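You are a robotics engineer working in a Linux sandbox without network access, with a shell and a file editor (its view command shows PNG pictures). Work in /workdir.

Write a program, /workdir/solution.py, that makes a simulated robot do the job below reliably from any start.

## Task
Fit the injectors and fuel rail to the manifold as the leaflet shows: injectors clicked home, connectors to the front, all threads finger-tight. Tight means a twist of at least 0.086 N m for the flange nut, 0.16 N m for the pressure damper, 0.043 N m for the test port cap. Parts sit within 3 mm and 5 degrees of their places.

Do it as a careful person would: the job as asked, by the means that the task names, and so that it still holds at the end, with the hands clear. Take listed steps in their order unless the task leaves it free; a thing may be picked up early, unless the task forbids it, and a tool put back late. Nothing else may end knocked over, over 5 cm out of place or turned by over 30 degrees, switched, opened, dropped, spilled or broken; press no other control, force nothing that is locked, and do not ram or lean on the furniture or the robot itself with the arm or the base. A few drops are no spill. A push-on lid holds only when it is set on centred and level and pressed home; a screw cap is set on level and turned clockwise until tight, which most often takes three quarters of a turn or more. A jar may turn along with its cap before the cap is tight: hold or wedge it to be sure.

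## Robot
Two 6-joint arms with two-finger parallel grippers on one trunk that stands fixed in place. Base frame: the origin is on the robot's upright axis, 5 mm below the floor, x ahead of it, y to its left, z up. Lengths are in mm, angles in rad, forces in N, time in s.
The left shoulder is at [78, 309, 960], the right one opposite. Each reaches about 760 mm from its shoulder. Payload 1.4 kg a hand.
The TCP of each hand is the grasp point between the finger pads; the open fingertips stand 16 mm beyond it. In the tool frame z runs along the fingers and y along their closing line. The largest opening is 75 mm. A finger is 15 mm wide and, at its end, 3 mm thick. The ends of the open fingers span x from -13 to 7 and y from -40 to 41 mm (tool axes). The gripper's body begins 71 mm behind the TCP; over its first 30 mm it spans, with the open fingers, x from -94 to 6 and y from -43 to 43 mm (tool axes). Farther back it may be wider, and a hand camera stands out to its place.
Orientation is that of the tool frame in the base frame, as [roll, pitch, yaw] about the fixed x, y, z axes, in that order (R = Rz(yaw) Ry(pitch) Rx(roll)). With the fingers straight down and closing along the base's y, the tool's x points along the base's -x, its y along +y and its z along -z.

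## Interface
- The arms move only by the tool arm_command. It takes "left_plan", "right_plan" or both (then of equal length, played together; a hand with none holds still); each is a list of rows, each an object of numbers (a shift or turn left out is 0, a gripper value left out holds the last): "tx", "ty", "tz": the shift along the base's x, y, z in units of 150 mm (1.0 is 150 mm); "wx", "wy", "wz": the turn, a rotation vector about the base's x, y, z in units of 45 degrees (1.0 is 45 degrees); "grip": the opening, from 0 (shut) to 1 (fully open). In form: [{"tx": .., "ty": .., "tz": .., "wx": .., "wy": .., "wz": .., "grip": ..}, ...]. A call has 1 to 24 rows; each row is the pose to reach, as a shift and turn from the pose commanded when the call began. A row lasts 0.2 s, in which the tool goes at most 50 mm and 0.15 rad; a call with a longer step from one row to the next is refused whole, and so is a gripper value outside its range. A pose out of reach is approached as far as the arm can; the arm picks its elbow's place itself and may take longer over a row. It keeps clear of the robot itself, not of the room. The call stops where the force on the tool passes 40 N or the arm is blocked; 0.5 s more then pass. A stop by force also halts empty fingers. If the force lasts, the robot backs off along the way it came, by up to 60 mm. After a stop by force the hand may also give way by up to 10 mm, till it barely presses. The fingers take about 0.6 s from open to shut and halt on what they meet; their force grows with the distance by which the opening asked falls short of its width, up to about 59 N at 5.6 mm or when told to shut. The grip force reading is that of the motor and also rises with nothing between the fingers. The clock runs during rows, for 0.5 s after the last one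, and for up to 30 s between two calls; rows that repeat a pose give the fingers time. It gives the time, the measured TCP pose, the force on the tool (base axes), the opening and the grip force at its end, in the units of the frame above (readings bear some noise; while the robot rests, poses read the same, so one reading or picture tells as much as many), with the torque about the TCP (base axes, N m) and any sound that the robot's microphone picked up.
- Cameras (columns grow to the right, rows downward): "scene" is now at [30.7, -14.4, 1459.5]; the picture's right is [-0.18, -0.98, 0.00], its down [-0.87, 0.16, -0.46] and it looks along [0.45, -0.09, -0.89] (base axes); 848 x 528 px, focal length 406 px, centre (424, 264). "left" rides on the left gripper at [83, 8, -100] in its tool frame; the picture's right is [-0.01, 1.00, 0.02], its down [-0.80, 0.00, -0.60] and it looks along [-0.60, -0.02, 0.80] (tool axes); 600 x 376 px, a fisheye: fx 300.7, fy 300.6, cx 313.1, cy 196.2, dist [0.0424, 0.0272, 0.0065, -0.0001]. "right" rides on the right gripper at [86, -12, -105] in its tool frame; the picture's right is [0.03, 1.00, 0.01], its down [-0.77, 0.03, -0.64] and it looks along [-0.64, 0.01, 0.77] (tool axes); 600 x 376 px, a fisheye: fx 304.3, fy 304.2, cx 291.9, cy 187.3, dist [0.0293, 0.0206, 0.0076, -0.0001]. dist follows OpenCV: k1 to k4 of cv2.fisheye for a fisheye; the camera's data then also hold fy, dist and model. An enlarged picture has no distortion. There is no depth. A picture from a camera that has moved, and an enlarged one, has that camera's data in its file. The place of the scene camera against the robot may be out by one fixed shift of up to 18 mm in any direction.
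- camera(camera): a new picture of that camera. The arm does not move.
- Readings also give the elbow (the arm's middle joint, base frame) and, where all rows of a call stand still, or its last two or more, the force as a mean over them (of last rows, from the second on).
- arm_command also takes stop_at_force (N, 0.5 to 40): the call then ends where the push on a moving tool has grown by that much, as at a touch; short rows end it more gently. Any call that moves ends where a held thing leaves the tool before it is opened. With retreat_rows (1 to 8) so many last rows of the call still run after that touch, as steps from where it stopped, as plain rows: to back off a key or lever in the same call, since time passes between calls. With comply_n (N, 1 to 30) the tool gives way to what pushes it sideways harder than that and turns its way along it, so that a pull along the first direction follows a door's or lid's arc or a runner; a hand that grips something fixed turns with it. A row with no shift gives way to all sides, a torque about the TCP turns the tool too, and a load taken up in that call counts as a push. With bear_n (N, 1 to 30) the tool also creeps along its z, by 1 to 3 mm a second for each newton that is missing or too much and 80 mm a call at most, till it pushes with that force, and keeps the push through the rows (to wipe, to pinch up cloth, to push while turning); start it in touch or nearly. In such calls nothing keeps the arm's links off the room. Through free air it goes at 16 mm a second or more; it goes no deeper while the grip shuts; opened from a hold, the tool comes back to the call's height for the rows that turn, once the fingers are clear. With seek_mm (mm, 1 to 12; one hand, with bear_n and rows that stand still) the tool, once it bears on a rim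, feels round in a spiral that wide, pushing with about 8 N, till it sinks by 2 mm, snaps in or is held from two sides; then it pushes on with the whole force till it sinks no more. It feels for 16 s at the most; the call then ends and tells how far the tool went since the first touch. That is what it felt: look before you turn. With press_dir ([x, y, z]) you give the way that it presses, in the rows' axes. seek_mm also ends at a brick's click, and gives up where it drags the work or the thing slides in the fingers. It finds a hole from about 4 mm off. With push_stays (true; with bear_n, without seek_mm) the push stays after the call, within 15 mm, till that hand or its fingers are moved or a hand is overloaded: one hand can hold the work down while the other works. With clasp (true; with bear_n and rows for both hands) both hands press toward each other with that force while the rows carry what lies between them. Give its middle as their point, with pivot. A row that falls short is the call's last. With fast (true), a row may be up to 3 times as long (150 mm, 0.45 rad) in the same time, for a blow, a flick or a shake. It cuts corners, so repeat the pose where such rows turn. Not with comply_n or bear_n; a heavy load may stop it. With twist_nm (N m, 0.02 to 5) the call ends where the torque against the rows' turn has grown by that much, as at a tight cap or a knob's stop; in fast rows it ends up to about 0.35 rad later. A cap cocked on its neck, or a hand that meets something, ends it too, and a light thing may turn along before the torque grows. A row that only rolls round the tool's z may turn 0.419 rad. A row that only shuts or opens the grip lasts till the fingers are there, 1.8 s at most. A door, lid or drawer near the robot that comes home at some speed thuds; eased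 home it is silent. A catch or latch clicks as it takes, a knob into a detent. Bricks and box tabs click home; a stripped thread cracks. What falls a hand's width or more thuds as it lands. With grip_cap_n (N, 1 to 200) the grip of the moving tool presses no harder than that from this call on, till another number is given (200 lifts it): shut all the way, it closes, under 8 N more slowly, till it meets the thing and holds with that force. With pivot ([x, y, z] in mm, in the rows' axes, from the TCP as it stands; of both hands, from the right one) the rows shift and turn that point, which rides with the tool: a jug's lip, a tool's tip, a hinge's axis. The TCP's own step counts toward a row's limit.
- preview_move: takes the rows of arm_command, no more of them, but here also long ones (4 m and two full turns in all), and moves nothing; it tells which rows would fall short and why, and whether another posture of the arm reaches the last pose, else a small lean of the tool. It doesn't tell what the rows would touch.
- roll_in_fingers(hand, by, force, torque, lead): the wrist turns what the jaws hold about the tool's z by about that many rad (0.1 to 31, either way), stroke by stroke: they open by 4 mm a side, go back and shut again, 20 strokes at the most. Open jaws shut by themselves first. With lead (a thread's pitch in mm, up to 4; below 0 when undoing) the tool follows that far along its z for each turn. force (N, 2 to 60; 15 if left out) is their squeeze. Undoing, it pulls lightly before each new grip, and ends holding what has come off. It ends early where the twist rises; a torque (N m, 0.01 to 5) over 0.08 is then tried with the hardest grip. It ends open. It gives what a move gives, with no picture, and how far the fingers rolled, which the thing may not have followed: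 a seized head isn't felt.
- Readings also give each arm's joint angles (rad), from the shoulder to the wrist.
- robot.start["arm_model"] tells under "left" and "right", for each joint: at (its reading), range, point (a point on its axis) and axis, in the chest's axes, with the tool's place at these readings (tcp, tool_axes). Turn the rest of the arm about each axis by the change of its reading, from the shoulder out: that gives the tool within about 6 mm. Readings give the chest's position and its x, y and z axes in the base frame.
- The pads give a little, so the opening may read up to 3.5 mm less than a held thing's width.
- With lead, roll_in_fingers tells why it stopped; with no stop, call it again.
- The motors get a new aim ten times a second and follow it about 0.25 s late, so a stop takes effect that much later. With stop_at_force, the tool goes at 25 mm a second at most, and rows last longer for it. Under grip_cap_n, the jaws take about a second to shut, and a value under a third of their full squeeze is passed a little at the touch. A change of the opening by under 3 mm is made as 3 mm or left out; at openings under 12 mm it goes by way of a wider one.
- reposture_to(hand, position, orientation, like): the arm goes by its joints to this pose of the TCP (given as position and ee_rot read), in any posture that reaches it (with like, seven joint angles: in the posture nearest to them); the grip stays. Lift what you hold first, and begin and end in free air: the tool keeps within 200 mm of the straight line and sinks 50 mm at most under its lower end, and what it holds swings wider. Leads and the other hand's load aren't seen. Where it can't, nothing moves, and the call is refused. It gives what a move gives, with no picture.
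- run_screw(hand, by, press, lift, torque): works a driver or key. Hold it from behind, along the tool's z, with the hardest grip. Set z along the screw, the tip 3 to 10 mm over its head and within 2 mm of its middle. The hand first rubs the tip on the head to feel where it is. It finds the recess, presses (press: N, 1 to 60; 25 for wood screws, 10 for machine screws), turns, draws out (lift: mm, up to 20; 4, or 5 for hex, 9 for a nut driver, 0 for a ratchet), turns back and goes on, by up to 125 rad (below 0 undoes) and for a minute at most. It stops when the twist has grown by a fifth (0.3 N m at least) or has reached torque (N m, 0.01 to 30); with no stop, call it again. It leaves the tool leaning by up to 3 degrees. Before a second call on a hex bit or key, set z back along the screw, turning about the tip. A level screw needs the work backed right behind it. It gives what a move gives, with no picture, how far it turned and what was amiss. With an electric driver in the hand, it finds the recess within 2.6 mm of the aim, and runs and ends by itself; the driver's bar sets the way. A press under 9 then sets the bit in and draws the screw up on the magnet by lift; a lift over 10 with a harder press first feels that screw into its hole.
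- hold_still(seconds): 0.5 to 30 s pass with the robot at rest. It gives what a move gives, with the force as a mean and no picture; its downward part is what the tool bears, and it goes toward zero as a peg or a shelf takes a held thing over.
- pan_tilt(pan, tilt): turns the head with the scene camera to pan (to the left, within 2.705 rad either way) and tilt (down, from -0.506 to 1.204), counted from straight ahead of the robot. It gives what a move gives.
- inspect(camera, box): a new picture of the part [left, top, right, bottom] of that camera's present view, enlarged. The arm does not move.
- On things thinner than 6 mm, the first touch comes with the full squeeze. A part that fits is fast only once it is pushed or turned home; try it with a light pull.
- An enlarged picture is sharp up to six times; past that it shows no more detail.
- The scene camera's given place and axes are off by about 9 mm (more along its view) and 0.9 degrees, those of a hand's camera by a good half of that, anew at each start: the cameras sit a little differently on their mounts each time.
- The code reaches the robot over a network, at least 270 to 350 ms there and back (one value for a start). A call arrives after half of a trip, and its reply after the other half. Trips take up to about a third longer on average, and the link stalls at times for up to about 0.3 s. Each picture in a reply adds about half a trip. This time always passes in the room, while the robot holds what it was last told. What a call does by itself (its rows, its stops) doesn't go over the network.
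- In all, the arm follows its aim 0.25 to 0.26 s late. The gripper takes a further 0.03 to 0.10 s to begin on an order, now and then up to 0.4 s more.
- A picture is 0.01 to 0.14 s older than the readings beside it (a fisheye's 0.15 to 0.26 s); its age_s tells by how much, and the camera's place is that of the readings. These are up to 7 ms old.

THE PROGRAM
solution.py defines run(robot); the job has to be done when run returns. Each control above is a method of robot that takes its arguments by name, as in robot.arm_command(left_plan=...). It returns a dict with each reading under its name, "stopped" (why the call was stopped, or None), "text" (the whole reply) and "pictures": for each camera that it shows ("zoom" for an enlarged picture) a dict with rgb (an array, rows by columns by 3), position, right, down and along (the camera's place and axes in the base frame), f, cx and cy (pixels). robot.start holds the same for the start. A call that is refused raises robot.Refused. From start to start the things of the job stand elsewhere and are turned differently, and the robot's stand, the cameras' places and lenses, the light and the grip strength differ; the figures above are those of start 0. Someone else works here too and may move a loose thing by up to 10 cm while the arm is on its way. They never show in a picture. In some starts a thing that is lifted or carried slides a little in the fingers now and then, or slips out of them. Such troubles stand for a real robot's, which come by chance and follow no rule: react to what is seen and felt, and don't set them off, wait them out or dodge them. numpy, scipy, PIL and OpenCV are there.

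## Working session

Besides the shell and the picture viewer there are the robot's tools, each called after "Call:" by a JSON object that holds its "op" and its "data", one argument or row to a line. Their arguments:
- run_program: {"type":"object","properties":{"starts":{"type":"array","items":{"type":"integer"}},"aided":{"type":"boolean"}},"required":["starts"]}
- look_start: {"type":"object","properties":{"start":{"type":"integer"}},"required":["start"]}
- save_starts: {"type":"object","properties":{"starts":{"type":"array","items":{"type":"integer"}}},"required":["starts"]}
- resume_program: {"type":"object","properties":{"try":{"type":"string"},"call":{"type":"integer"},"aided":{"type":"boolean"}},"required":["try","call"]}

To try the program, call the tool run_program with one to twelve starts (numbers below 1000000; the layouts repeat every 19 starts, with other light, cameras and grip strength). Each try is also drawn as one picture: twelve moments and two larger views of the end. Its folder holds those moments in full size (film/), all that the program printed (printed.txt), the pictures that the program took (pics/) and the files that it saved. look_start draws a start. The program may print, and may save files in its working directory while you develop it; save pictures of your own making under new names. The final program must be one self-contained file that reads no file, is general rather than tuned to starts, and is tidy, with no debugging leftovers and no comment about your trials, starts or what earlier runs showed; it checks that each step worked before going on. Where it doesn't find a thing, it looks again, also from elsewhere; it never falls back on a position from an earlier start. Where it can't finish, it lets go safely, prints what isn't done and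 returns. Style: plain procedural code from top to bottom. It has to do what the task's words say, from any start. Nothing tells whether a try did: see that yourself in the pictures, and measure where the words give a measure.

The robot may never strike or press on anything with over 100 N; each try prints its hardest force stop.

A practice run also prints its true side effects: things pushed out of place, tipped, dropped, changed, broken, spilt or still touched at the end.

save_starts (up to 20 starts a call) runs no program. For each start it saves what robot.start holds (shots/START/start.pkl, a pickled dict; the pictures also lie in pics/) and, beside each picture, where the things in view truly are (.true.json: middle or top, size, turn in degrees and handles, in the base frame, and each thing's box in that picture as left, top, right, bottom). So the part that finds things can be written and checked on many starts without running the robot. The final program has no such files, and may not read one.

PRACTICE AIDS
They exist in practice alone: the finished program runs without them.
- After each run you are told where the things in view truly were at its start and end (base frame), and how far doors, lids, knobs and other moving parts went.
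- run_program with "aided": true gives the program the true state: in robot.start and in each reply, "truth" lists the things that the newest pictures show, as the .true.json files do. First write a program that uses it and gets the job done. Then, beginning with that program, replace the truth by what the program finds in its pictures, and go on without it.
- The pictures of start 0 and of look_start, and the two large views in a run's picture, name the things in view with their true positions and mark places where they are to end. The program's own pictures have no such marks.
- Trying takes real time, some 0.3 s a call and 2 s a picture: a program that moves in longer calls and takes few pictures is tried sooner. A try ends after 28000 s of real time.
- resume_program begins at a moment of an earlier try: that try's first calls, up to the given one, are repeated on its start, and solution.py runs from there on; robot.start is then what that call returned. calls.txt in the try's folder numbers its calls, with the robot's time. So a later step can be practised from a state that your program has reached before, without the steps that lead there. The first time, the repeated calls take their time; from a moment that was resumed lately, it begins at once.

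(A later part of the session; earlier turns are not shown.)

```bash
cd /workdir && cat src/80_handle.py
```

```text
# ---------------------------------------------------------------- handling a part

def lose(part, where, why, fallen=True):
    part.T, part.lost_at, part.fallen = None, where, fallen
    raise Trouble(f'the {part.kind} {why}')


def in_sight(hand, part, T):
    return shares_seen(hand, T[None], body_points(part.kind, part.T), scenery(at=middle_of(part)), 1)[0] > 0.45


def look_again(carry):
    """Has a fresh look at a part before it is taken. Tells whether it still stands as the carry was planned for."""
    part, hand, planned = carry.part, carry.hand, carry.part.T @ carry.grip
    if in_sight(hand, part, withdrawn(planned, 35)):
        travel(hand, withdrawn(planned, 35), carry.width)
        take_bearings(hand, middle_of(part))
    else:
        hand = face(body_points(part.kind, part.T), [hand]) or face(body_points(part.kind, part.T))
    lean = 5 if lean_of(part.T) > 4 else 0.4 if on_bench(part) else 1.5
    if hand and not locate(hand, part, (5, 5, 0.7 if on_bench(part) or lean_of(part.T) < 20 else 2.5), lean):
        lose(part, middle_of(part), 'is no longer where it was', lean_of(part.T) > 20)
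    change = gap(planned, part.T @ carry.grip)
    before, now = room_for(carry.hand, hand_points(carry.width), np.array([planned, part.T @ carry.grip]), obstacles([part]))
    return norm(change[:3]) < 7 and norm(change[3:]) < 6 * DEG and now > min(before - 1.2, 2) and strain(carry.hand, part.T @ carry.grip) < np.inf


def check_grip(hand):
    part = W.held[hand]
    if opening(hand) < part.width - 4:
        W.held[hand] = None
        lose(part, apply(tool(hand), PAD), 'is not between the fingers')


def bear(hand, force, way=0, **options):
    """Pushes down with a force, or pulls up with one below zero, after a free way of up to so many mm."""
    for _ in range(4):
        before = tool(hand)[2, 3]
        command('arm_command', **{hand + '_plan': [row(np.zeros(6))] * int(5 + way / 2.6)}, bear_n=abs(force), press_dir=[0, 0, -np.sign(force).item()], **options)
        DEBUG('tell', hand, f'bear {force} {options}')
        sunk = before - tool(hand)[2, 3]
        way -= sunk
        if way < 1 or sunk < 1 or push(hand)[2] > force - 1:
            break
    if W.held[hand]:
        check_grip(hand)


def press(hand, force):
    """Presses straight down, harder and harder up to a force or a click, and lets up. Each joint is asked for as much more as it yields."""
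    start, part = read_pose(hand), W.held[hand]
    aim = first = joints(hand)
    here, *near = apply(forward(hand, first + 1e-5 * np.eye(7, 6, -1))[0], PAD)[:, 2]
    yielding = (near - here) / 1e-5 / STIFFNESS
    for _ in range(18):
        more, moved_by = min(3, force - push(hand)[2]), gap(start, read_pose(hand))
        if more < 0.5 or norm(moved_by[:3]) > 35 or norm(moved_by[3:]) > 6 * DEG or (part and part.clicked):
            break
        before, aim = aim, np.clip(aim - more * yielding, *JOINT_RANGE.T)
        if not follow(hand, np.linspace(before, aim, 4)[1:], before):
            return
        DEBUG('tell', hand, 'press')
    follow(hand, np.linspace(aim, first, 9)[1:], aim)
    DEBUG('tell', hand, 'let up')


def tip_height(T, width):
    return apply(T, hand_points(width)[:, :3])[:, 2].min()


def feel_bench(hand):
    """Learns how high a hand is by setting its fingertips on the bench."""
    free = push(hand)[2]
    bear(hand, 4, 9)
    error, drift, up = tip_height(tool(hand), opening(hand)) + 1.5, drift_of(hand)[:3], tool(hand)[2, :3]
    DEBUG('feel', hand, error, push(hand)[2] - free)
    if abs(error) < 6:
        W.x[drift] -= 0.7 * up * error


def take_hold(carry):
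    """Goes down around a part and shuts the hand on it."""
    part, hand = carry.part, carry.hand
    T = part.T @ carry.grip
    if norm(gap(tool(hand), withdrawn(T, 35))[:3]) > 15 or abs(opening(hand) - carry.width) > 3:
        travel(hand, withdrawn(T, 35), carry.width)
        take_bearings(hand, middle_of(part))
    there = glide(hand, withdrawn(T, 12), 2) and glide(hand, T, 1)
    sunk = obstacles([part]) + (0, 0, 0, 0, 0, tip_height(T, carry.width))
    if there and part.kind in LOW and on_bench(part) and not carry.pinch and room_for(hand, hand_points(carry.width), T, sunk) > 0.5:
        feel_bench(hand)
        there = glide(hand, T, 0.8)
    if there and in_sight(hand, part, T) and locate(hand, part, (2.5, 2.5, 0.25), 1, 0.25) and norm(gap(tool(hand), part.T @ carry.grip)[:3]) > 1.5:
        there = glide(hand, frame((part.T @ carry.grip)[:3, 3], T[:3, :3]), 0.8)
    if not there:
        glide(hand, withdrawn(T, 35), 5)
        raise Trouble(f'the hand was stopped short of the {part.kind}')
    set_jaws(hand, 0, 25 if carry.pinch and part.kind != 'rail' else FORCES[part.kind])
    DEBUG('tell', hand, 'shut')
    least, most = (carry.width - 14, carry.width) if carry.pinch else GRIPPED[part.kind]
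    if not least < opening(hand) < most:
        set_jaws(hand, carry.width)
        glide(hand, withdrawn(T, 35), 5)
        raise Trouble(f'the fingers did not get a proper hold of the {part.kind}')
    part.in_hand = inv(tool(hand)) @ part.T
    if not carry.pinch:  # the jaws set it square and centre it
        axis = part.in_hand[:3, 2]
        part.in_hand = twist(np.r_[0, 0, 0, np.cross(axis, unit(axis * (1, 0, 1)))], PAD) @ part.in_hand
        part.in_hand[1, 3] = 0
    part.T, part.gripped, part.width, part.carry, W.held[hand] = None, part.in_hand, opening(hand), carry, part


def lift(hand, height):
    """Raises the held part. A small one is carried with a gentle grip, since a hard one would fling it far if it slipped."""
    part = W.held[hand]
    if part.kind != 'rail' and not part.carry.pinch:
        set_jaws(hand, 0, 12)
    free = glide(hand, raised(tool(hand), height), 5)
    check_grip(hand)
    if not free:
        raise Trouble(f'the {part.kind} does not come up')
    part.clicked = False


def draw_clear(hand):
    """Takes the held part out sideways from under anything that overhangs it."""
    shifts = grid_of_frames(range(-40, 41, 8), range(-40, 41, 8), [0])
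    room = room_for(hand, carried_points(hand, opening(hand)), shifts @ tool(hand), obstacles())
    shift = shifts[np.argmax(np.minimum(room, 3) - norm(shifts[:, :3, 3], axis=1) / 20)]
    if shift[:3, 3].any():
        glide(hand, shift @ tool(hand), 3)


def squared(kind, T, place):
    """A part's pose at a place; a round one keeps the turn that it has at T."""
    return place if kind in ('injector', 'rail') else frame(place[:3, 3], rz(heading(T[:3, 0])))


def sits_at(kind, T, place, mm, degrees, over=0):
    """Whether a part at T is within so many mm and degrees of a place, or of a point up to so far over it."""
    error = gap(squared(kind, T, place), T)
    error[2] -= np.clip(error[2], 0, over)
    return norm(error[:3]) < mm and norm(error[3:]) < degrees * DEG


def nearly_at(kind, T, place):
    return sits_at(kind, T, place, 3, 25, HOVER[kind] - 3)


def line_up(hand, place):
    """Brings the held part upright over a place, by sight, coming down a little with each correction."""
    part = W.held[hand]
    set_jaws(hand, 0, FORCES[part.kind])
    for k in range(7):
        check_grip(hand)
        take_bearings(hand, place[:3, 3])
        if not locate_in_hand(hand) and part.kind != 'seal':
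            raise Trouble(f'the {part.kind} sits badly in the fingers')
        wanted = raised(squared(part.kind, held_pose(hand), place), HOVER[part.kind])
        error = gap(held_pose(hand), wanted)
        DEBUG('hover', error)
        if norm(error[:2]) < 0.6 + 0.2 * k and abs(error[2]) < 8 and norm(error[3:]) < (0.35 if part.kind == 'rail' else 1.1) * (1 + k / 6) * DEG:
            return
        if norm(error[3:]) > 25 * DEG or not glide(hand, raised(wanted, max(0, 5 - 2.5 * k)) @ inv(part.in_hand), 0.7):
            break
    lift(hand, 15)
    raise Trouble(f'the {part.kind} could not be lined up')


def lower(hand, place):
    """Lowers the held part to a place, and feels for the way in if it stops short. Tells whether it is down."""
    kind = W.held[hand].kind
    force = 10 if kind == 'rail' else 5
    bear(hand, force, max(0, held_pose(hand)[2, 3] - place[2, 3]))
    for short in (0, 1.2) if kind == 'seal' else (1.8,):
        if held_pose(hand)[2, 3] > place[2, 3] + short and place[2, 3] > 0:
            bear(hand, force + 1, seek_mm=3)
    return place[2, 3] == 0 or held_pose(hand)[2, 3] < place[2, 3] + 2.5


def stroke(hand, start, seat, angle, rise=0.0, step=0.13, **options):
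    """Turns a hand from the pose start about the upright through a seat. Tells whether nothing stopped it."""
    shares = np.linspace(0, 1, int(np.ceil(abs(angle) / step - 0.2)) + 1)[1:]
    return follow(hand, [joints_for(hand, twist(np.r_[0, 0, rise, 0, 0, angle] * share, seat[:3, 3]) @ start) for share in shares], **options)


def start_thread(hand, seat):
    """Sets the held part on its thread and gives it a first turn. Tells whether it holds against a light pull."""
    bear(hand, 4, max(0, held_pose(hand)[2, 3] - seat[2, 3]))
    if held_pose(hand)[2, 3] > seat[2, 3] + HOVER[W.held[hand].kind] - 5.5:
        bear(hand, 4, seek_mm=2)
    start = frame((seat - held_pose(hand))[:3, 3] * (1, 1, 0)) @ tool(hand)
    stroke(hand, start, seat, -120 * DEG, bear_n=3, press_dir=[0, 0, -1])
    DEBUG('tell', hand, 'first stroke')
    before = tool(hand)
    bear(hand, -3)
    if tool(hand)[2, 3] < before[2, 3] + 2.5:
        return True
    glide(hand, raised(before, 12), 3)
    stroke(hand, tool(hand), seat, wrap(heading(start[:3, 1]) - heading(before[:3, 1])))
    return False


def set_down(hand, place, threaded=False):
    """Takes the held part to a place; one that is nearly there is only set straight."""
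    part, settle = W.held[hand], start_thread if threaded else lower
    if nearly_at(part.kind, held_pose(hand), place):
        straight = raised(squared(part.kind, held_pose(hand), place), held_pose(hand)[2, 3] - place[2, 3])
        if glide(hand, straight @ inv(part.in_hand), 1) and settle(hand, place):
            return
    lift(hand, 25)
    if part.kind == 'rail':
        draw_clear(hand)
    travel(hand, raised(place @ inv(part.in_hand), HOVER[part.kind] + 10))
    if part.carry.pinch:
        glide(hand, raised(place @ inv(part.in_hand), 10))
        bear(hand, 3, 14)
        return
    for ahead in (0, -1.8, 1.8):  # the aim is least sure along the camera's line of sight
        line_up(hand, frame(ahead * np.cross(tool(hand)[:3, 1], UP)) @ place)
        if settle(hand, place):
            return
        lift(hand, place[2, 3] + HOVER[part.kind] + 10 - held_pose(hand)[2, 3])
    raise Trouble(f'the {part.kind} does not go into its place')


def let_go(hand, place):
    """Opens a hand, draws it up and sees how the part stands."""
    part, T = W.held[hand], held_pose(hand)
    if part.kind != 'seal':
        bear(hand, 1)
    W.held[hand] = None
    set_jaws(hand, part.carry.width)
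    if opening(hand) < part.carry.width - 5:  # the fingertips are caught beside the part
        set_jaws(hand, opening(hand) - 1)
        glide(hand, raised(tool(hand), 4))
        set_jaws(hand, part.carry.width)
    if part.carry.pinch:
        glide(hand, withdrawn(tool(hand), 30), 4)
        find_again(part, place)
    else:
        part.T = raised(squared(part.kind, T, place), max(0, T[2, 3] - place[2, 3]) * (place[2, 3] > 0))
        glide(hand, raised(part.T @ inv(part.in_hand), 22), 4)
        look_over(hand, part)


def find_again(part, T):
    """Looks for a part that has been left at about T, any way up."""
    part.T = None
    look_closely(part, [T, T])
    if part.T is None:
        lose(part, middle_of(part, T), 'is not where it was left')


def look_over(hand, part):
    take_bearings(hand, middle_of(part))
    mm, lean = ((4, 4, 0.7), 0.4 if lean_of(part.T) < 20 else 5) if on_bench(part) else (2, 5 if part.kind == 'seal' else 2)
    if not locate(hand, part, mm, lean, 0.5):
        lose(part, middle_of(part), 'did not stay where it was put')
    DEBUG('check', part)


def put_aside(hand):
    """Puts the held part down at a resting place near by."""
    part, things = W.held[hand], obstacles()
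    place = part.carry.place
    if not part.carry.pinch:
        places = resting_places(part, things)
        poses = np.array(places)[:, None] @ frame(R=rz(AZIMUTHS))
        cost = pose_costs(poses @ inv(part.in_hand), part.kind, part.carry.width, things, HOVER[part.kind] + 10, -3)[list(SIDE).index(hand)]
        cost += [free_turns(part.kind, place, things) for place in places] + norm(poses[..., :3, 3] - tool(hand)[:3, 3], axis=-1) / 300
        cost += 3 * (norm(poses[..., :2, 3] - place[:2, 3], axis=-1) < 5)
        if cost.min() == np.inf:
            raise Trouble(f'there is nowhere to put the {part.kind}')
        place = poses[np.unravel_index(cost.argmin(), cost.shape)]
    set_down(hand, place)
    let_go(hand, place)


def next_push(carry):
    """The poses at which the held injector begins and ends its next push."""
    things, options = obstacles([carry.nudged]), np.reshape(pushes(carry.nudged, carry.end), (-1, 1, 2, 4, 4))
    poses = options @ frame(R=rz(AZIMUTHS))[:, None]
    cost = pose_costs(poses @ inv(carry.part.in_hand), 'injector', 14, things, 33, -3)[list(SIDE).index(carry.hand)].max(-1)
    cost += np.reshape([0.4 * k + free_turns('injector', start, things) + free_turns('injector', end, things) for k, (start, end) in enumerate(options[:, 0])], cost.shape)
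    if not np.any(cost < np.inf):
        raise Trouble(f'the {carry.nudged.kind} cannot be pushed on')
    return poses[np.unravel_index(cost.argmin(), cost.shape)]


def nudge(carry):
    """Pushes a part out of its corner, bit by bit, with the held injector, and puts the injector back."""
    hand, pusher, part = carry.hand, carry.part, carry.nudged
    lift(hand, 25)
    for _ in range(12):
        start, end = next_push(carry)
        travel(hand, raised(start @ inv(pusher.in_hand), 33))
        line_up(hand, start)
        if glide(hand, start @ inv(pusher.in_hand), 1):
            follow(hand, [joints_for(hand, (start + share * (end - start)) @ inv(pusher.in_hand)) for share in np.linspace(0, 1, 12)[1:]])
            DEBUG('tell', hand, 'nudged')
        lift(hand, 33)
        find_again(part, frame(0.8 * (end - start)[:3, 3]) @ part.T)
        if norm(middle_of(part)[:2] - carry.end[:2]) < 15:
            break
    put_aside(hand)


def lay_down(hand):
    """Lays the held part on the open bench, whichever way up it is."""
    part, T = W.held[hand], tool(hand)
    points = carried_points(hand, opening(hand))
    poses = OPEN_BENCH[:, None] @ frame(R=rz(AZIMUTHS)) @ frame(UP * (15 + T[2, 3] - apply(T, points[:, :3])[:, 2].min()), T[:3, :3])
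    cost = strain(hand, poses) - room_for(hand, points, poses, obstacles())
    travel(hand, poses[np.unravel_index(cost.argmin(), cost.shape)])
    bear(hand, 3, 25)
    set_jaws(hand, opening(hand) + 14)
    W.held[hand] = None
    glide(hand, withdrawn(tool(hand), 35), 5)
    lose(part, apply(tool(hand), PAD), 'had to be laid down')
```

```bash
cd /workdir && cat tr.sh lg.sh && ./tr.sh 063 | cut -c1-170
```

```text
#!/bin/bash
# tr.sh RUNPREFIX : troubles of each start
for d in runs/$1*; do n=${d##*start}; echo "== $n (layout $((n % 19))) $(grep RESULT $d/log.txt | cut -d' ' -f3-6)"; grep -E "TROUBLE|FAILED|Giving|XDROP|NUDGE" $d/log.txt | sed -E "s/TROUBLE (the )?//; s/'//g; s/:[0-9]+//g; s/\[(fit_part|fetch_early), /[/; s/ \[.*(check_grip, )?lose\]//; s/ +/ /g" | uniq -f1 -c | sed -E 's/^ +1 //; s/^ +//' | cut -c1-120; done
#!/bin/bash
# lg.sh run from to [grep -v pattern]
awk -v a=$2 -v b=$3 '{ if (match($0,/\[[0-9]+\]/)) n=substr($0,RSTART+1,RLENGTH-2)+0; if (n>=a && n<=b) print }' runs/$1/log.txt | grep -v "stops so far" | grep -Ev "${4:-zzzz}" | sed -E 's/ +/ /g; s/\[ /[/g; s/ \]/]/g; s/ tq \[[^]]*\]//; s/; the commanded pose is now the measured one//; s/([0-9]\.[0-9])[0-9]+([] ])/\1\2/g' | cut -c1-190
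== 113 (layout 18) home 15 real 2452
[209] hand was stopped short of the seal [bring, take_hold]
2 [301] injector is not between the fingers
== 114 (layout 0) home 15 real 2500
[213] PLAN injector [ 42.41 245.47 5. ] -> [122.67 37.06 10.65] left cost 6.65 width 27 tilts 52 52 az -15 -40 NUDGE rea
[1054] hand was stopped short of the damper [bring, take_hold]
== 120 (layout 6) home 15 real 1953
== 122 (layout 8) home 15 real 2599
[177] seal does not sit right [fit_part]
== 133 (layout 0) home 15 real 2459
[177] arm was stopped on its way [bring, set_down, travel, swing_to]
[177] seal is not between the fingers
[271] PLAN injector [ 42.17 245.29 4.99] -> [123.87 34.88 10.64] left cost 6.65 width 27 tilts 52 52 az -15 -40 NUDGE re
== 154 (layout 2) home 15 real 2544
[480] rail is not between the fingers
[481] arm was stopped on its way [look_for, search_changes, overview, park, swing_to]
== 182 (layout 11) home 15 real 1967
[817] damper is not between the fingers
== 202 (layout 12) home 15 real 2834
[141] seal does not sit right [fit_part]
[168] seal is no longer where it was
[259] hand was stopped short of the cap [bring, take_hold]
[259] PLAN injector [ -3.6 245.6 5.05] -> [147.78 8.11 6.53] left cost 6.25 width 27 tilts 44 44 az -6 -0 NUDGE real 750
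[263] PLAN injector [ 42.73 245.62 5.03] -> [147.78 8.11 6.53] left cost 6.26 width 27 tilts 44 44 az -4 -0 NUDGE real 8
[347] cap cannot be pushed on [bring, nudge, next_push]
[365] PLAN injector [ 0.52 132.05 42.31] -> [129.53 -93.87 21.27] right cost 7.43 width 27 tilts 52 52 az 29 50 NUDGE re
== 206 (layout 16) home 15 real 2316
[170] seal does not sit right [fit_part]
[408] injector does not sit right [fit_part]
[679] arm was stopped on its way [bring, set_down, travel, swing_to]
[679] nut is not between the fingers
== 210 (layout 1) home 15 real 2080
== 75 (layout 18) home 15 real 3087
[226] seal does not sit right [fit_part]
[391] arm was stopped on its way [bring, set_down, travel, swing_to]
[391] injector is not between the fingers
[1008] cap is not between the fingers
== 90 (layout 14) home 15 real 2403
```

```bash
cd /workdir && ./lg.sh 063_start182 806 835 | head -50; echo ----; ./lg.sh 063_start75 998 1022 | head -40
```

```text
 [807] held damper o109 q=0.61/0.6 n=583 [0. -0.0 0.1 -0.1 0.0 -0.2] w 37.2 
[807] hover err [-0.0 0.9 -5.5 0.2 0.1 -0.]
 [810] held damper o110 q=0.61/0.6 n=583 [0.0 0. 0. -0. 0.0 0.0] w 37.2 
[810] hover err [-0.8 -0. -2.8 0.2 0.0 -0.]
[811] bear 4 {} pad [-2.7 -137.0 166.4] F [-0.2 0.2 6.2] w 37.0 g 53.4 part [0.4 -135.1 140.7] axis [-0.0 0.1]
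[812] first stroke pad [-0.0 -132.5 166.6] F [-0.7 1.6 5.] w 37.0 g 52.3 part [0.0 -136.3 140.9] axis [0.1 0.1]
[813] bear -3 {} pad [0.2 -131.9 169.7] F [2.0 -1.5 -2.1] w 36.0 g 47.4 part [0.2 -135.6 144.0] axis [0.0 -0.0]
[814] stopped: stopped in row 1 (left hand): the held thing left the tool
Trouble: the damper is not between the fingers
[817] TROUBLE the damper is not between the fingers ['fit_part:1994', 'bring:1956', 'set_down:1841', 'lift:1737', 'check_grip:1650', 'lose:1623']
 [823] locate damper o111 q=0.7 n=483 [0.6 0.3 2.9 -0.2 0.5 -0.3] [0.6 -135.6 140.8]
[823] PLAN damper [0.6 -135.6 140.8] -> [0. -136. 137.9] left cost 0.8 width 51 tilts 19 20 az 20 20 final real 1809
 [828] locate damper o112 q=0.7 n=607 [0.3 0.6 -0.5 0.3 -0.1 -0.5] [1. -134.9 140.3]
 [831] locate damper o113 q=0.6 n=621 [-0.8 -0.8 -0.1 0.0 -0.1 -0.3] [0.1 -135.7 140.2]
[832] shut pad [1.4 -135.7 163.1] F [-2.3 1.0 -0.8] w 37.0 g 56.2
[834] bear 4 {} pad [1.1 -135.5 162.9] F [1.3 -0.6 5.] w 37.0 g 55.7 part [0.1 -135.8 139.9] axis [-0.1 -0.2]
[835] first stroke pad [-1.5 -138.9 162.4] F [-2.0 1.2 4.6] w 36.8 g 55.3 part [-1.3 -138.1 139.5] axis [-0.0 0.9]
----
 [1000] held cap o149 q=0.65/0.6 n=159 [-0.0 0.4 0.1 -0.3 0.0 0.3] w 13.6 
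[1000] hover err [0.2 0.0 -5.1 0.0 -0.3 0.]
[1001] bear 4 {} pad [-0.6 132.1 155.3] F [-0.6 -1.3 3.8] w 13.6 g 33.0 part [-0.8 130.4 143.3] axis [0.1 -0.3]
[1002] first stroke pad [1.7 127.4 151.] F [-5.7 -2.8 2.9] w 13.6 g 33.7 part [0.2 128.3 139.] axis [-0.0 0.1]
[1003] bear -3 {} pad [1.4 129.2 153.5] F [1.1 0.3 -5.1] w 13.6 g 33.7 part [-0.1 130.2 141.5] axis [0.3 -0.3]
[1004] glide force [0.3 -3.2 -12.6] short [2.2 -4.8 7.7 -1.4 -1.2 -0.2] q [0.7 0.9 0.8 1.0 2.2 1.0]
[1005] glide force [9.1 5.3 -12.6] short [2.0 -4.3 6.3 -1.2 -1.1 -0.3] q [0.7 0.9 0.8 1.0 2.2 1.0]
[1006] stopped: stopped in row 12 (right hand): the held thing left the tool
Trouble: the cap is not between the fingers
[1008] TROUBLE the cap is not between the fingers ['fit_part:1994', 'bring:1956', 'set_down:1841', 'lift:1737', 'check_grip:1650', 'lose:1623']
 [1014] locate cap o150 q=0.6 n=220 [0.1 -0.3 1.6 -0.0 -0.1 0.] [0.1 129.7 139.5]
[1014] PLAN cap [0.1 129.7 139.5] -> [0. 130. 137.9] right cost 2.1 width 26 tilts 44 44 az -270 90 final real 2626
 [1020] locate cap o151 q=0.5 n=199 [-0.4 -1.4 1.0 -0.1 0.6 -0.] [-0.3 128.2 140.6]
```

```bash
cd /workdir && cat src/10_head.py src/50_move.py
```

```text
"""Fits the seals, injectors, spacers, fuel rail, nuts, cap and damper to the manifold.

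Lengths are in mm. Places are given in the bench frame: its origin is on the bench under the middle
of the row of bosses, x points to the back of the manifold, y to the left and z up.
"""
from types import SimpleNamespace

import cv2
import numpy as np
from numpy.linalg import inv, norm
from scipy.sparse import csr_matrix
from scipy.sparse.csgraph import dijkstra
from scipy.spatial import ConvexHull, KDTree
from scipy.spatial.transform import Rotation

DEG = np.pi / 180
UP = np.array([0, 0, 1.0])
SIDE = {'left': 1, 'right': -1}
W = SimpleNamespace()  # all that the program knows of the robot and the bench


class Trouble(Exception):
    """A step that did not work."""


# ---------------------------------------------------------------- frames

def unit(v):
    v = np.asarray(v, float)
    return v / (norm(v, axis=-1, keepdims=True) + 1e-12)


def about(axis, angle):
    """The turn about a coordinate axis by an angle, or by each of an array of angles."""
    i, j = (axis + 1) % 3, (axis + 2) % 3
    R = np.zeros(np.shape(angle) + (3, 3))
    R[..., axis, axis] = 1
    R[..., i, i] = R[..., j, j] = np.cos(angle)
    R[..., j, i] = np.sin(angle)
    R[..., i, j] = -R[..., j, i]
    return R


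def rx(angle):
    return about(0, angle)


def ry(angle):
    return about(1, angle)


def rz(angle):
    return about(2, angle)


def frame(p=(0, 0, 0), R=np.eye(3)):
    T = np.zeros(np.broadcast_shapes(np.shape(p)[:-1], np.shape(R)[:-2]) + (4, 4))
    T[..., :3, :3], T[..., :3, 3], T[..., 3, 3] = R, p, 1
    return T


def apply(T, P):
    """Points carried by a frame, or by each of an array of frames."""
    P = np.asarray(P, float)
    return P @ np.swapaxes(T[..., :3, :3], -1, -2) + (T[..., :3, 3] if P.ndim == 1 else T[..., None, :3, 3])


def twist(x, pivot=np.zeros(3)):
    """The motion that shifts pivot by x[:3] and turns about it by x[3:]."""
    R = Rotation.from_rotvec(x[3:]).as_matrix()
    return frame(pivot + np.asarray(x[:3]) - R @ pivot, R)


def untwist(T, pivot=np.zeros(3)):
    return np.r_[apply(T, pivot) - pivot, Rotation.from_matrix(T[:3, :3]).as_rotvec()]


def gap(A, B):
    """Shift and turn that take frame A to frame B."""
    return untwist(B @ inv(A), A[:3, 3])


def raised(T, height):
    return frame(UP * height) @ T


def withdrawn(T, by):
    """A tool's frame, moved in the plane between its fingers, halfway between up and back along them."""
    return frame(unit(UP - T[..., :3, 2] - T[..., 2:3, 1] * T[..., :3, 1]) * by) @ T


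def lean_of(T):
    return np.arccos(np.clip(T[2, 2], -1, 1)) / DEG


def wrap(angle, period=2 * np.pi):
    return (angle + period / 2) % period - period / 2


def heading(v):
    return np.arctan2(v[1], v[0])


# ---------------------------------------------------------------- room to move

# Upright prisms with round corners: middle x and y, half lengths of the inner rectangle, radius of the corners, top.
FIXED = np.array([(39, 0, 70, 195, 0, 8), (20, 0, 26, 160, 12, 19), (97.1, 0, 5.1, 161, 0, 70), (97.1, 0, 3, 159, 0, 72.8)]
                 + [(18.7, 245, 90, 18.3, 0, 23.5), (18.7, 245, 105, 8, 0, 5), (-106, -10, 20, 83, 0, 5)] + [(-106, y, 19, 7, 0, 40) for y in (-71, 51)]
                 + [(x, y, 0, 0, 6.5, z + 6) for x, y, z in BOLTS]
                 + [row for y in BOSSES for row in [(0, y, 0, 0, 15, BOSS_TOP), (68, y, 24, 0, 18, 67), (45, y, 0, 0, 18, 55)]]
                 + [row for x, y in STUDS for row in [(x, y, 0, 0, 10.5, POST_TOP), (x, y, 0, 0, 4, STUD_TOP)]])
# Upright posts that cover a part: a point of the part, a radius, and how far the top is over that point.
POSTS = {kind: [(0, 0, height / 2, radius, height / 2)] for kind, (radius, height) in SIZES.items()}
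POSTS['injector'] = [(0, 0, 8, 8, 5), (0, 0, 26, 10.6, 10.6), (0, 0, 42, 10.6, 10.6), (0, 0, 56, 7, 7), (0, 0, 66, 7, 7), (18, 0, 45, 9, 8)]
POSTS['rail'] = ([(0, y, 24.5, 12, 10) for y in range(-150, 151, 12)] + [(x, y, 31, 13, 3) for x in (22, 38) for y in (-88, 88)]
                 + [(0, -136, 40, 7, 6.5), (0, 130, 40, 4, 6), (0, 168, 24.5, 8, 8), (0, 182, 24.5, 7, 5)])


def obstacles(without=(), also=()):
    rows = []
    for part in W.parts + list(also):
        if part.T is not None and not any(part is other for other in without):
            for *point, radius, over in POSTS[part.kind]:
                x, y, z = apply(part.T, point)
                if part.T[2, 2] < 0.9 and part.kind != 'injector':
                    radius, over = np.hypot(radius, over), radius
                rows.append((x, y, 0, 0, radius, z + over))
    return np.r_[FIXED, np.reshape(rows, (-1, 6))]


def hand_points(width):
    """Points on a hand, in the tool's frame, each with the room that it is to be given."""
    points = []
    for z in [16, 12, 8, 3, -3, -10, -18, -26, -34, -42, -50, -58, -66]:
        back, outer = np.interp(z, [-50, -42, -30, -12, 16], [-93, -65, -46, -30, -5]), np.interp(z, [-55, -12, 16], [24, 6.6, 2])
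        for x in np.linspace(back, 7, 3 + int((16 - z) / 9)):
            points += [(x, s * (width / 2 + y), z, max(0, 5 - z) / 15) for s in (-1, 1) for y in (0, outer)]
    points += [(x, y, -73, 6) for x in np.linspace(-92, 4, 8) for y in np.linspace(-1, 1, 7) * max(41, width / 2 + 22)]
    points += [(x, y, -88, 8) for x in (-90, -44, 2) for y in (-39, 0, 39)] + [(-86, 0, -104, 22)]
    points += [(-44, 0, z, 34) for z in range(-105, -190, -20)]
    points += [(x, 0, -122, 11) for x in range(-10, 75, 12)] + [(84, y, -122, 19) for y in (-11, 11)]
    return np.array(points)


# Balls that cover the motors at the wrist, in the frame of the link that bears them.
WRIST = np.array([(x, y, z, 25) for x in (-78, -52) for y in (-14, 14) for z in (-14, 14)]
                 + [(x, y, z, 27) for x in (-14, 14) for y in (-22, 22) for z in (-90, -58, -20)], float)


def wrist_frame(hand, T):
    """The frame of the wrist's link for each of the tool's frames T."""
    middle = apply(T, (-44, 0, -166.7))
    swing = heading((middle - apply(inv(bench()), shoulder(hand))).T).T
    return frame(middle, rz(swing) @ ry(np.arctan2(np.cos(swing) * T[..., 0, 2] + np.sin(swing) * T[..., 1, 2], T[..., 2, 2])))


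def clearance(points, T, things):
    """How much more room than they need the points have, up to 20 mm, when carried by each of the frames T."""
    P = apply(T, points[:, :3]).astype(np.float32)
    x, y, z = np.moveaxis(apply(bench().astype(np.float32), P), -1, 0).reshape(3, -1)
    trunk = np.maximum(np.hypot(np.maximum(0, x - 150), np.maximum(0, abs(y) - 410)) - 34, z - 905)
    x, y, z = np.moveaxis(apply(inv(W.leaflet).astype(np.float32), P), -1, 0).reshape(3, -1)
    leaflet = np.maximum(np.maximum(0.5 * z - 0.87 * x, z - 262), abs(y) - 210) - 5
    x, y, z = np.moveaxis(P, -1, 0).reshape(3, -1)
    room = np.minimum(z, np.minimum(trunk, leaflet))
    reach = np.resize(points[:, 3].astype(np.float32) + 20, len(x))
    for mx, my, hx, hy, radius, top in things if len(x) else []:
        if abs(np.clip(mx, x.min(), x.max()) - mx) < hx + radius + 60 and abs(np.clip(my, y.min(), y.max()) - my) < hy + radius + 60:
            i = np.flatnonzero((abs(x - np.float32(mx)) - reach < hx + radius) & (abs(y - np.float32(my)) - reach < hy + radius))
            dx, dy, above = abs(x[i] - mx) - hx, abs(y[i] - my) - hy, z[i] - top
            aside = np.where((dx > 0) & (dy > 0), np.hypot(dx, dy), np.maximum(dx, dy)) - radius
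            room[i] = np.minimum(room[i], np.where((aside > 0) & (above > 0), np.hypot(aside, above), np.maximum(aside, above)))
    return np.minimum((room.reshape(P.shape[:-1]) - points[:, 3]).min(-1), 20)


def room_for(hand, points, T, things):
    return np.minimum(clearance(points, T, things), clearance(WRIST, wrist_frame(hand, T), things))


def strain(hand, T):
    """How awkward each of the poses T is for an arm: 0 is easy, infinite is out of reach."""
    q = rough_joints(hand, T)
    spare = np.minimum(q - JOINT_RANGE[:, 0], JOINT_RANGE[:, 1] - q) - [0.1, 0.1, 0.45, 0.06, 0.3, 0.06]
    cost = (np.maximum(0, 1 - spare / 0.4) ** 2).sum(-1) + 0.3 * (q[..., 4] - np.pi / 2) ** 2
    return np.where(np.all(spare > 0, axis=-1), cost, np.inf)


# ---------------------------------------------------------------- moving

DOWN = np.diag([-1.0, 1, -1])
PAD = np.array([2.5, 0, 12])  # the point between the fingertips that a part is held at
LIFTS = np.r_[-120:-10:20, -8, 0, 8, 20:110:20, 130:290:30]


def row(step, width=None):
    values = dict(zip(['tx', 'ty', 'tz', 'wx', 'wy', 'wz'], map(float, np.r_[step[:3] / 150, step[3:] / (np.pi / 4)])))
    return values if width is None else {**values, 'grip': float(np.clip(width / 75, 0, 1))}


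def fell_short():
    return 'out of reach' in W.reading['text']


def follow(hand, path, aim=None, **options):
    """Takes a hand through a list of joint readings, from where it is or from the aim that it has. Tells whether nothing stopped it."""
    poses = [read_pose(hand) if aim is None else forward(hand, aim)[0]] + [forward(hand, q)[0] for q in path]
    for k in range(0, len(path), 24):
        rows = [row(gap(poses[k], T)) for T in poses[k + 1:k + 25]]
        if command('arm_command', **{hand + '_plan': rows}, **options)['stopped']:
            return False
        if fell_short():
            break
    return True


def glide(hand, T, within=2.0):
    """Takes a hand straight to T, and goes after what it falls short by. Tells whether it got there."""
    most = max(norm(push(hand)) + 8, 16)
    for attempt in range(4):
        q, short = joints_for(hand, T), gap(tool(hand), T)
        if attempt and max(norm(short[:3]), 100 * norm(short[3:]) - 1) < within + 0.15 * attempt:
            break
        swing = q[0] - W.slack[hand] - joints(hand)[0]
        q[0] += np.sign(swing) * PLAY if abs(swing) > PLAY / 3 else -W.slack[hand]
        step = gap(read_pose(hand), forward(hand, q)[0])
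        rows = int(np.clip(np.ceil(max(norm(step[:3]) / 15, norm(step[3:]) / 0.12)), 1, 24))
        stopped = command('arm_command', **{hand + '_plan': [row(step * k / rows) for k in range(1, rows + 1)]})['stopped']
        DEBUG('glide', hand, T)
        if stopped or norm(push(hand)) > most:
            return False
    return norm(gap(tool(hand), T)[:3]) < within + 3


def carried_points(hand, width):
    points, part = hand_points(width), W.held[hand]
    if part:
        corners = apply(part.in_hand, SHAPES[part.kind]['edges'][::9, 0])
        posts = np.array(POSTS[part.kind])
        points = np.r_[points, np.c_[corners, np.zeros(len(corners))], np.c_[apply(part.in_hand, posts[:, :3]), posts[:, 3:].min(1)]]
    return points


def rows_apart(A, B):
    """How many rows it takes from each of the frames A to those in B."""
    turn = np.arccos(np.clip(((A * B)[:, :3, :3].sum((1, 2)) - 1) / 2, -1, 1))
    return np.maximum(norm((A - B)[:, :3, 3], axis=1) / 42, turn / 0.135) + 1e-6


def ways_between(hand, q0, q1, slant):
    """Joint readings that swing a tool round its shoulder from q0 to q1, by stage and by how much it is lifted, with a slant outward."""
    share = (1 - np.cos(np.linspace(0, np.pi, 8 + int(14 * norm((q1 - q0) * (2, 2, 1, 1, 1, 1)))))) / 2
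    T = forward(hand, q0 + share[:, None] * (q1 - q0))[0]
    x, y, z = (T[[0, -1], :3, 3] - shoulder(hand)).T
    out, swing, up = (a + share[:, None] * (b - a) for a, b in (np.hypot(x, y), np.arctan2(y, x), z))
    outward = rz(swing)[..., 0]
    T[:, :3, 3] = shoulder(hand) + out * outward[:, 0] + up * UP
    low, high = np.min([q0, q1, JOINT_RANGE[:, 0] + 0.1], axis=0), np.max([q0, q1, JOINT_RANGE[:, 1] - 0.1], axis=0)
    return np.clip(inverse(hand, frame(LIFTS[:, None] * (UP + slant * outward)) @ T[:, None], min(0.65, q0[2], q1[2])), low, high)


def route(hand, q1, slant):
    """Joint readings, a row apart, that take a hand to q1 if there is a way: slowly near things, and low with a part in it."""
    q0, points, things, carrying = joints(hand), carried_points(hand, opening(hand)), obstacles(), W.held[hand] is not None
    Q = ways_between(hand, q0, q1, slant)
    a, b = KDTree(np.indices(Q.shape[:2]).reshape(2, -1).T).query_pairs(1.5, output_type='ndarray').T
    Q = Q.reshape(-1, 6)
    first, last = ends = list(LIFTS).index(0) + np.array([0, len(Q) - len(LIFTS)])
    Q[ends] = q0, q1
    T = tool_at(hand, Q, W.x)
    room = room_for(hand, points, T, things)
    cost = 1 + ((20 - room) / 4) ** 2 + 100 * np.maximum(0, -room) + carrying * np.maximum(0, T[:, 2, 3]) / 15
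    graph = csr_matrix((rows_apart(T[a], T[b]) * (cost[a] + cost[b]), (a, b)), shape=(len(Q), len(Q)))
    for _ in range(30):
        before, path = dijkstra(graph, False, first, True)[1], [last]
        while path[0] != first:
            path.insert(0, before[path[0]])
        q = np.concatenate([np.linspace(Q[i], Q[j], 4, endpoint=False) for i, j in zip(path, path[1:])] + [[q1]])
        poses = tool_at(hand, q, W.x)
        spare = room_for(hand, points, poses, things)
        needed = np.minimum(5, np.min(room[ends] - 1.5 + norm(poses[:, None, :3, 3] - T[ends, :3, 3], axis=2) / 20, axis=1))
        if np.all(spare >= needed):
            rows = np.r_[0, np.cumsum(rows_apart(poses[:-1], poses[1:]) / np.clip(spare[1:] / 18, 0.35, 0.6 if carrying else 1))]
            return list(zip(*[np.interp(np.linspace(0, rows[-1], int(rows[-1]) + 2)[1:], rows, joint) for joint in q.T]))
        for k in np.unique(np.flatnonzero(spare < needed) // 4):
            graph[min(path[k:k + 2]), max(path[k:k + 2])] += 1e4
    return []


def swing_to(hand, q, width=None):
    if width is not None and opening(hand) > width + 3:
        set_jaws(hand, width)
    for _ in range(3):
        path = route(hand, q, 0) or route(hand, q, 0.8) or route(hand, q, -0.8)
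        if not path:
            raise Trouble('no free way for the arm')
        if not follow(hand, path):
            raise Trouble('the arm was stopped on its way')
        if not fell_short():
            break
    if width is not None and abs(opening(hand) - width) > 2:
        set_jaws(hand, width)


def park(hand):
    """Folds an arm away, out to its side."""
    q = inverse(hand, frame((130, 550 * SIDE[hand], 1030), rz(1.3 * SIDE[hand]) @ DOWN))
    if norm(joints(hand) - q) > 0.1:
        swing_to(hand, q)


def travel(hand, goal, width=None):
    """Takes a hand to the frame or joint readings goal, with the other arm out of the way."""
    park('left' if hand == 'right' else 'right')
    swing_to(hand, goal if goal.ndim == 1 else joints_for(hand, goal), width)


def set_jaws(hand, width, force=200):
    return command('arm_command', **{hand + '_plan': [row(np.zeros(6), width)]}, grip_cap_n=force)
```

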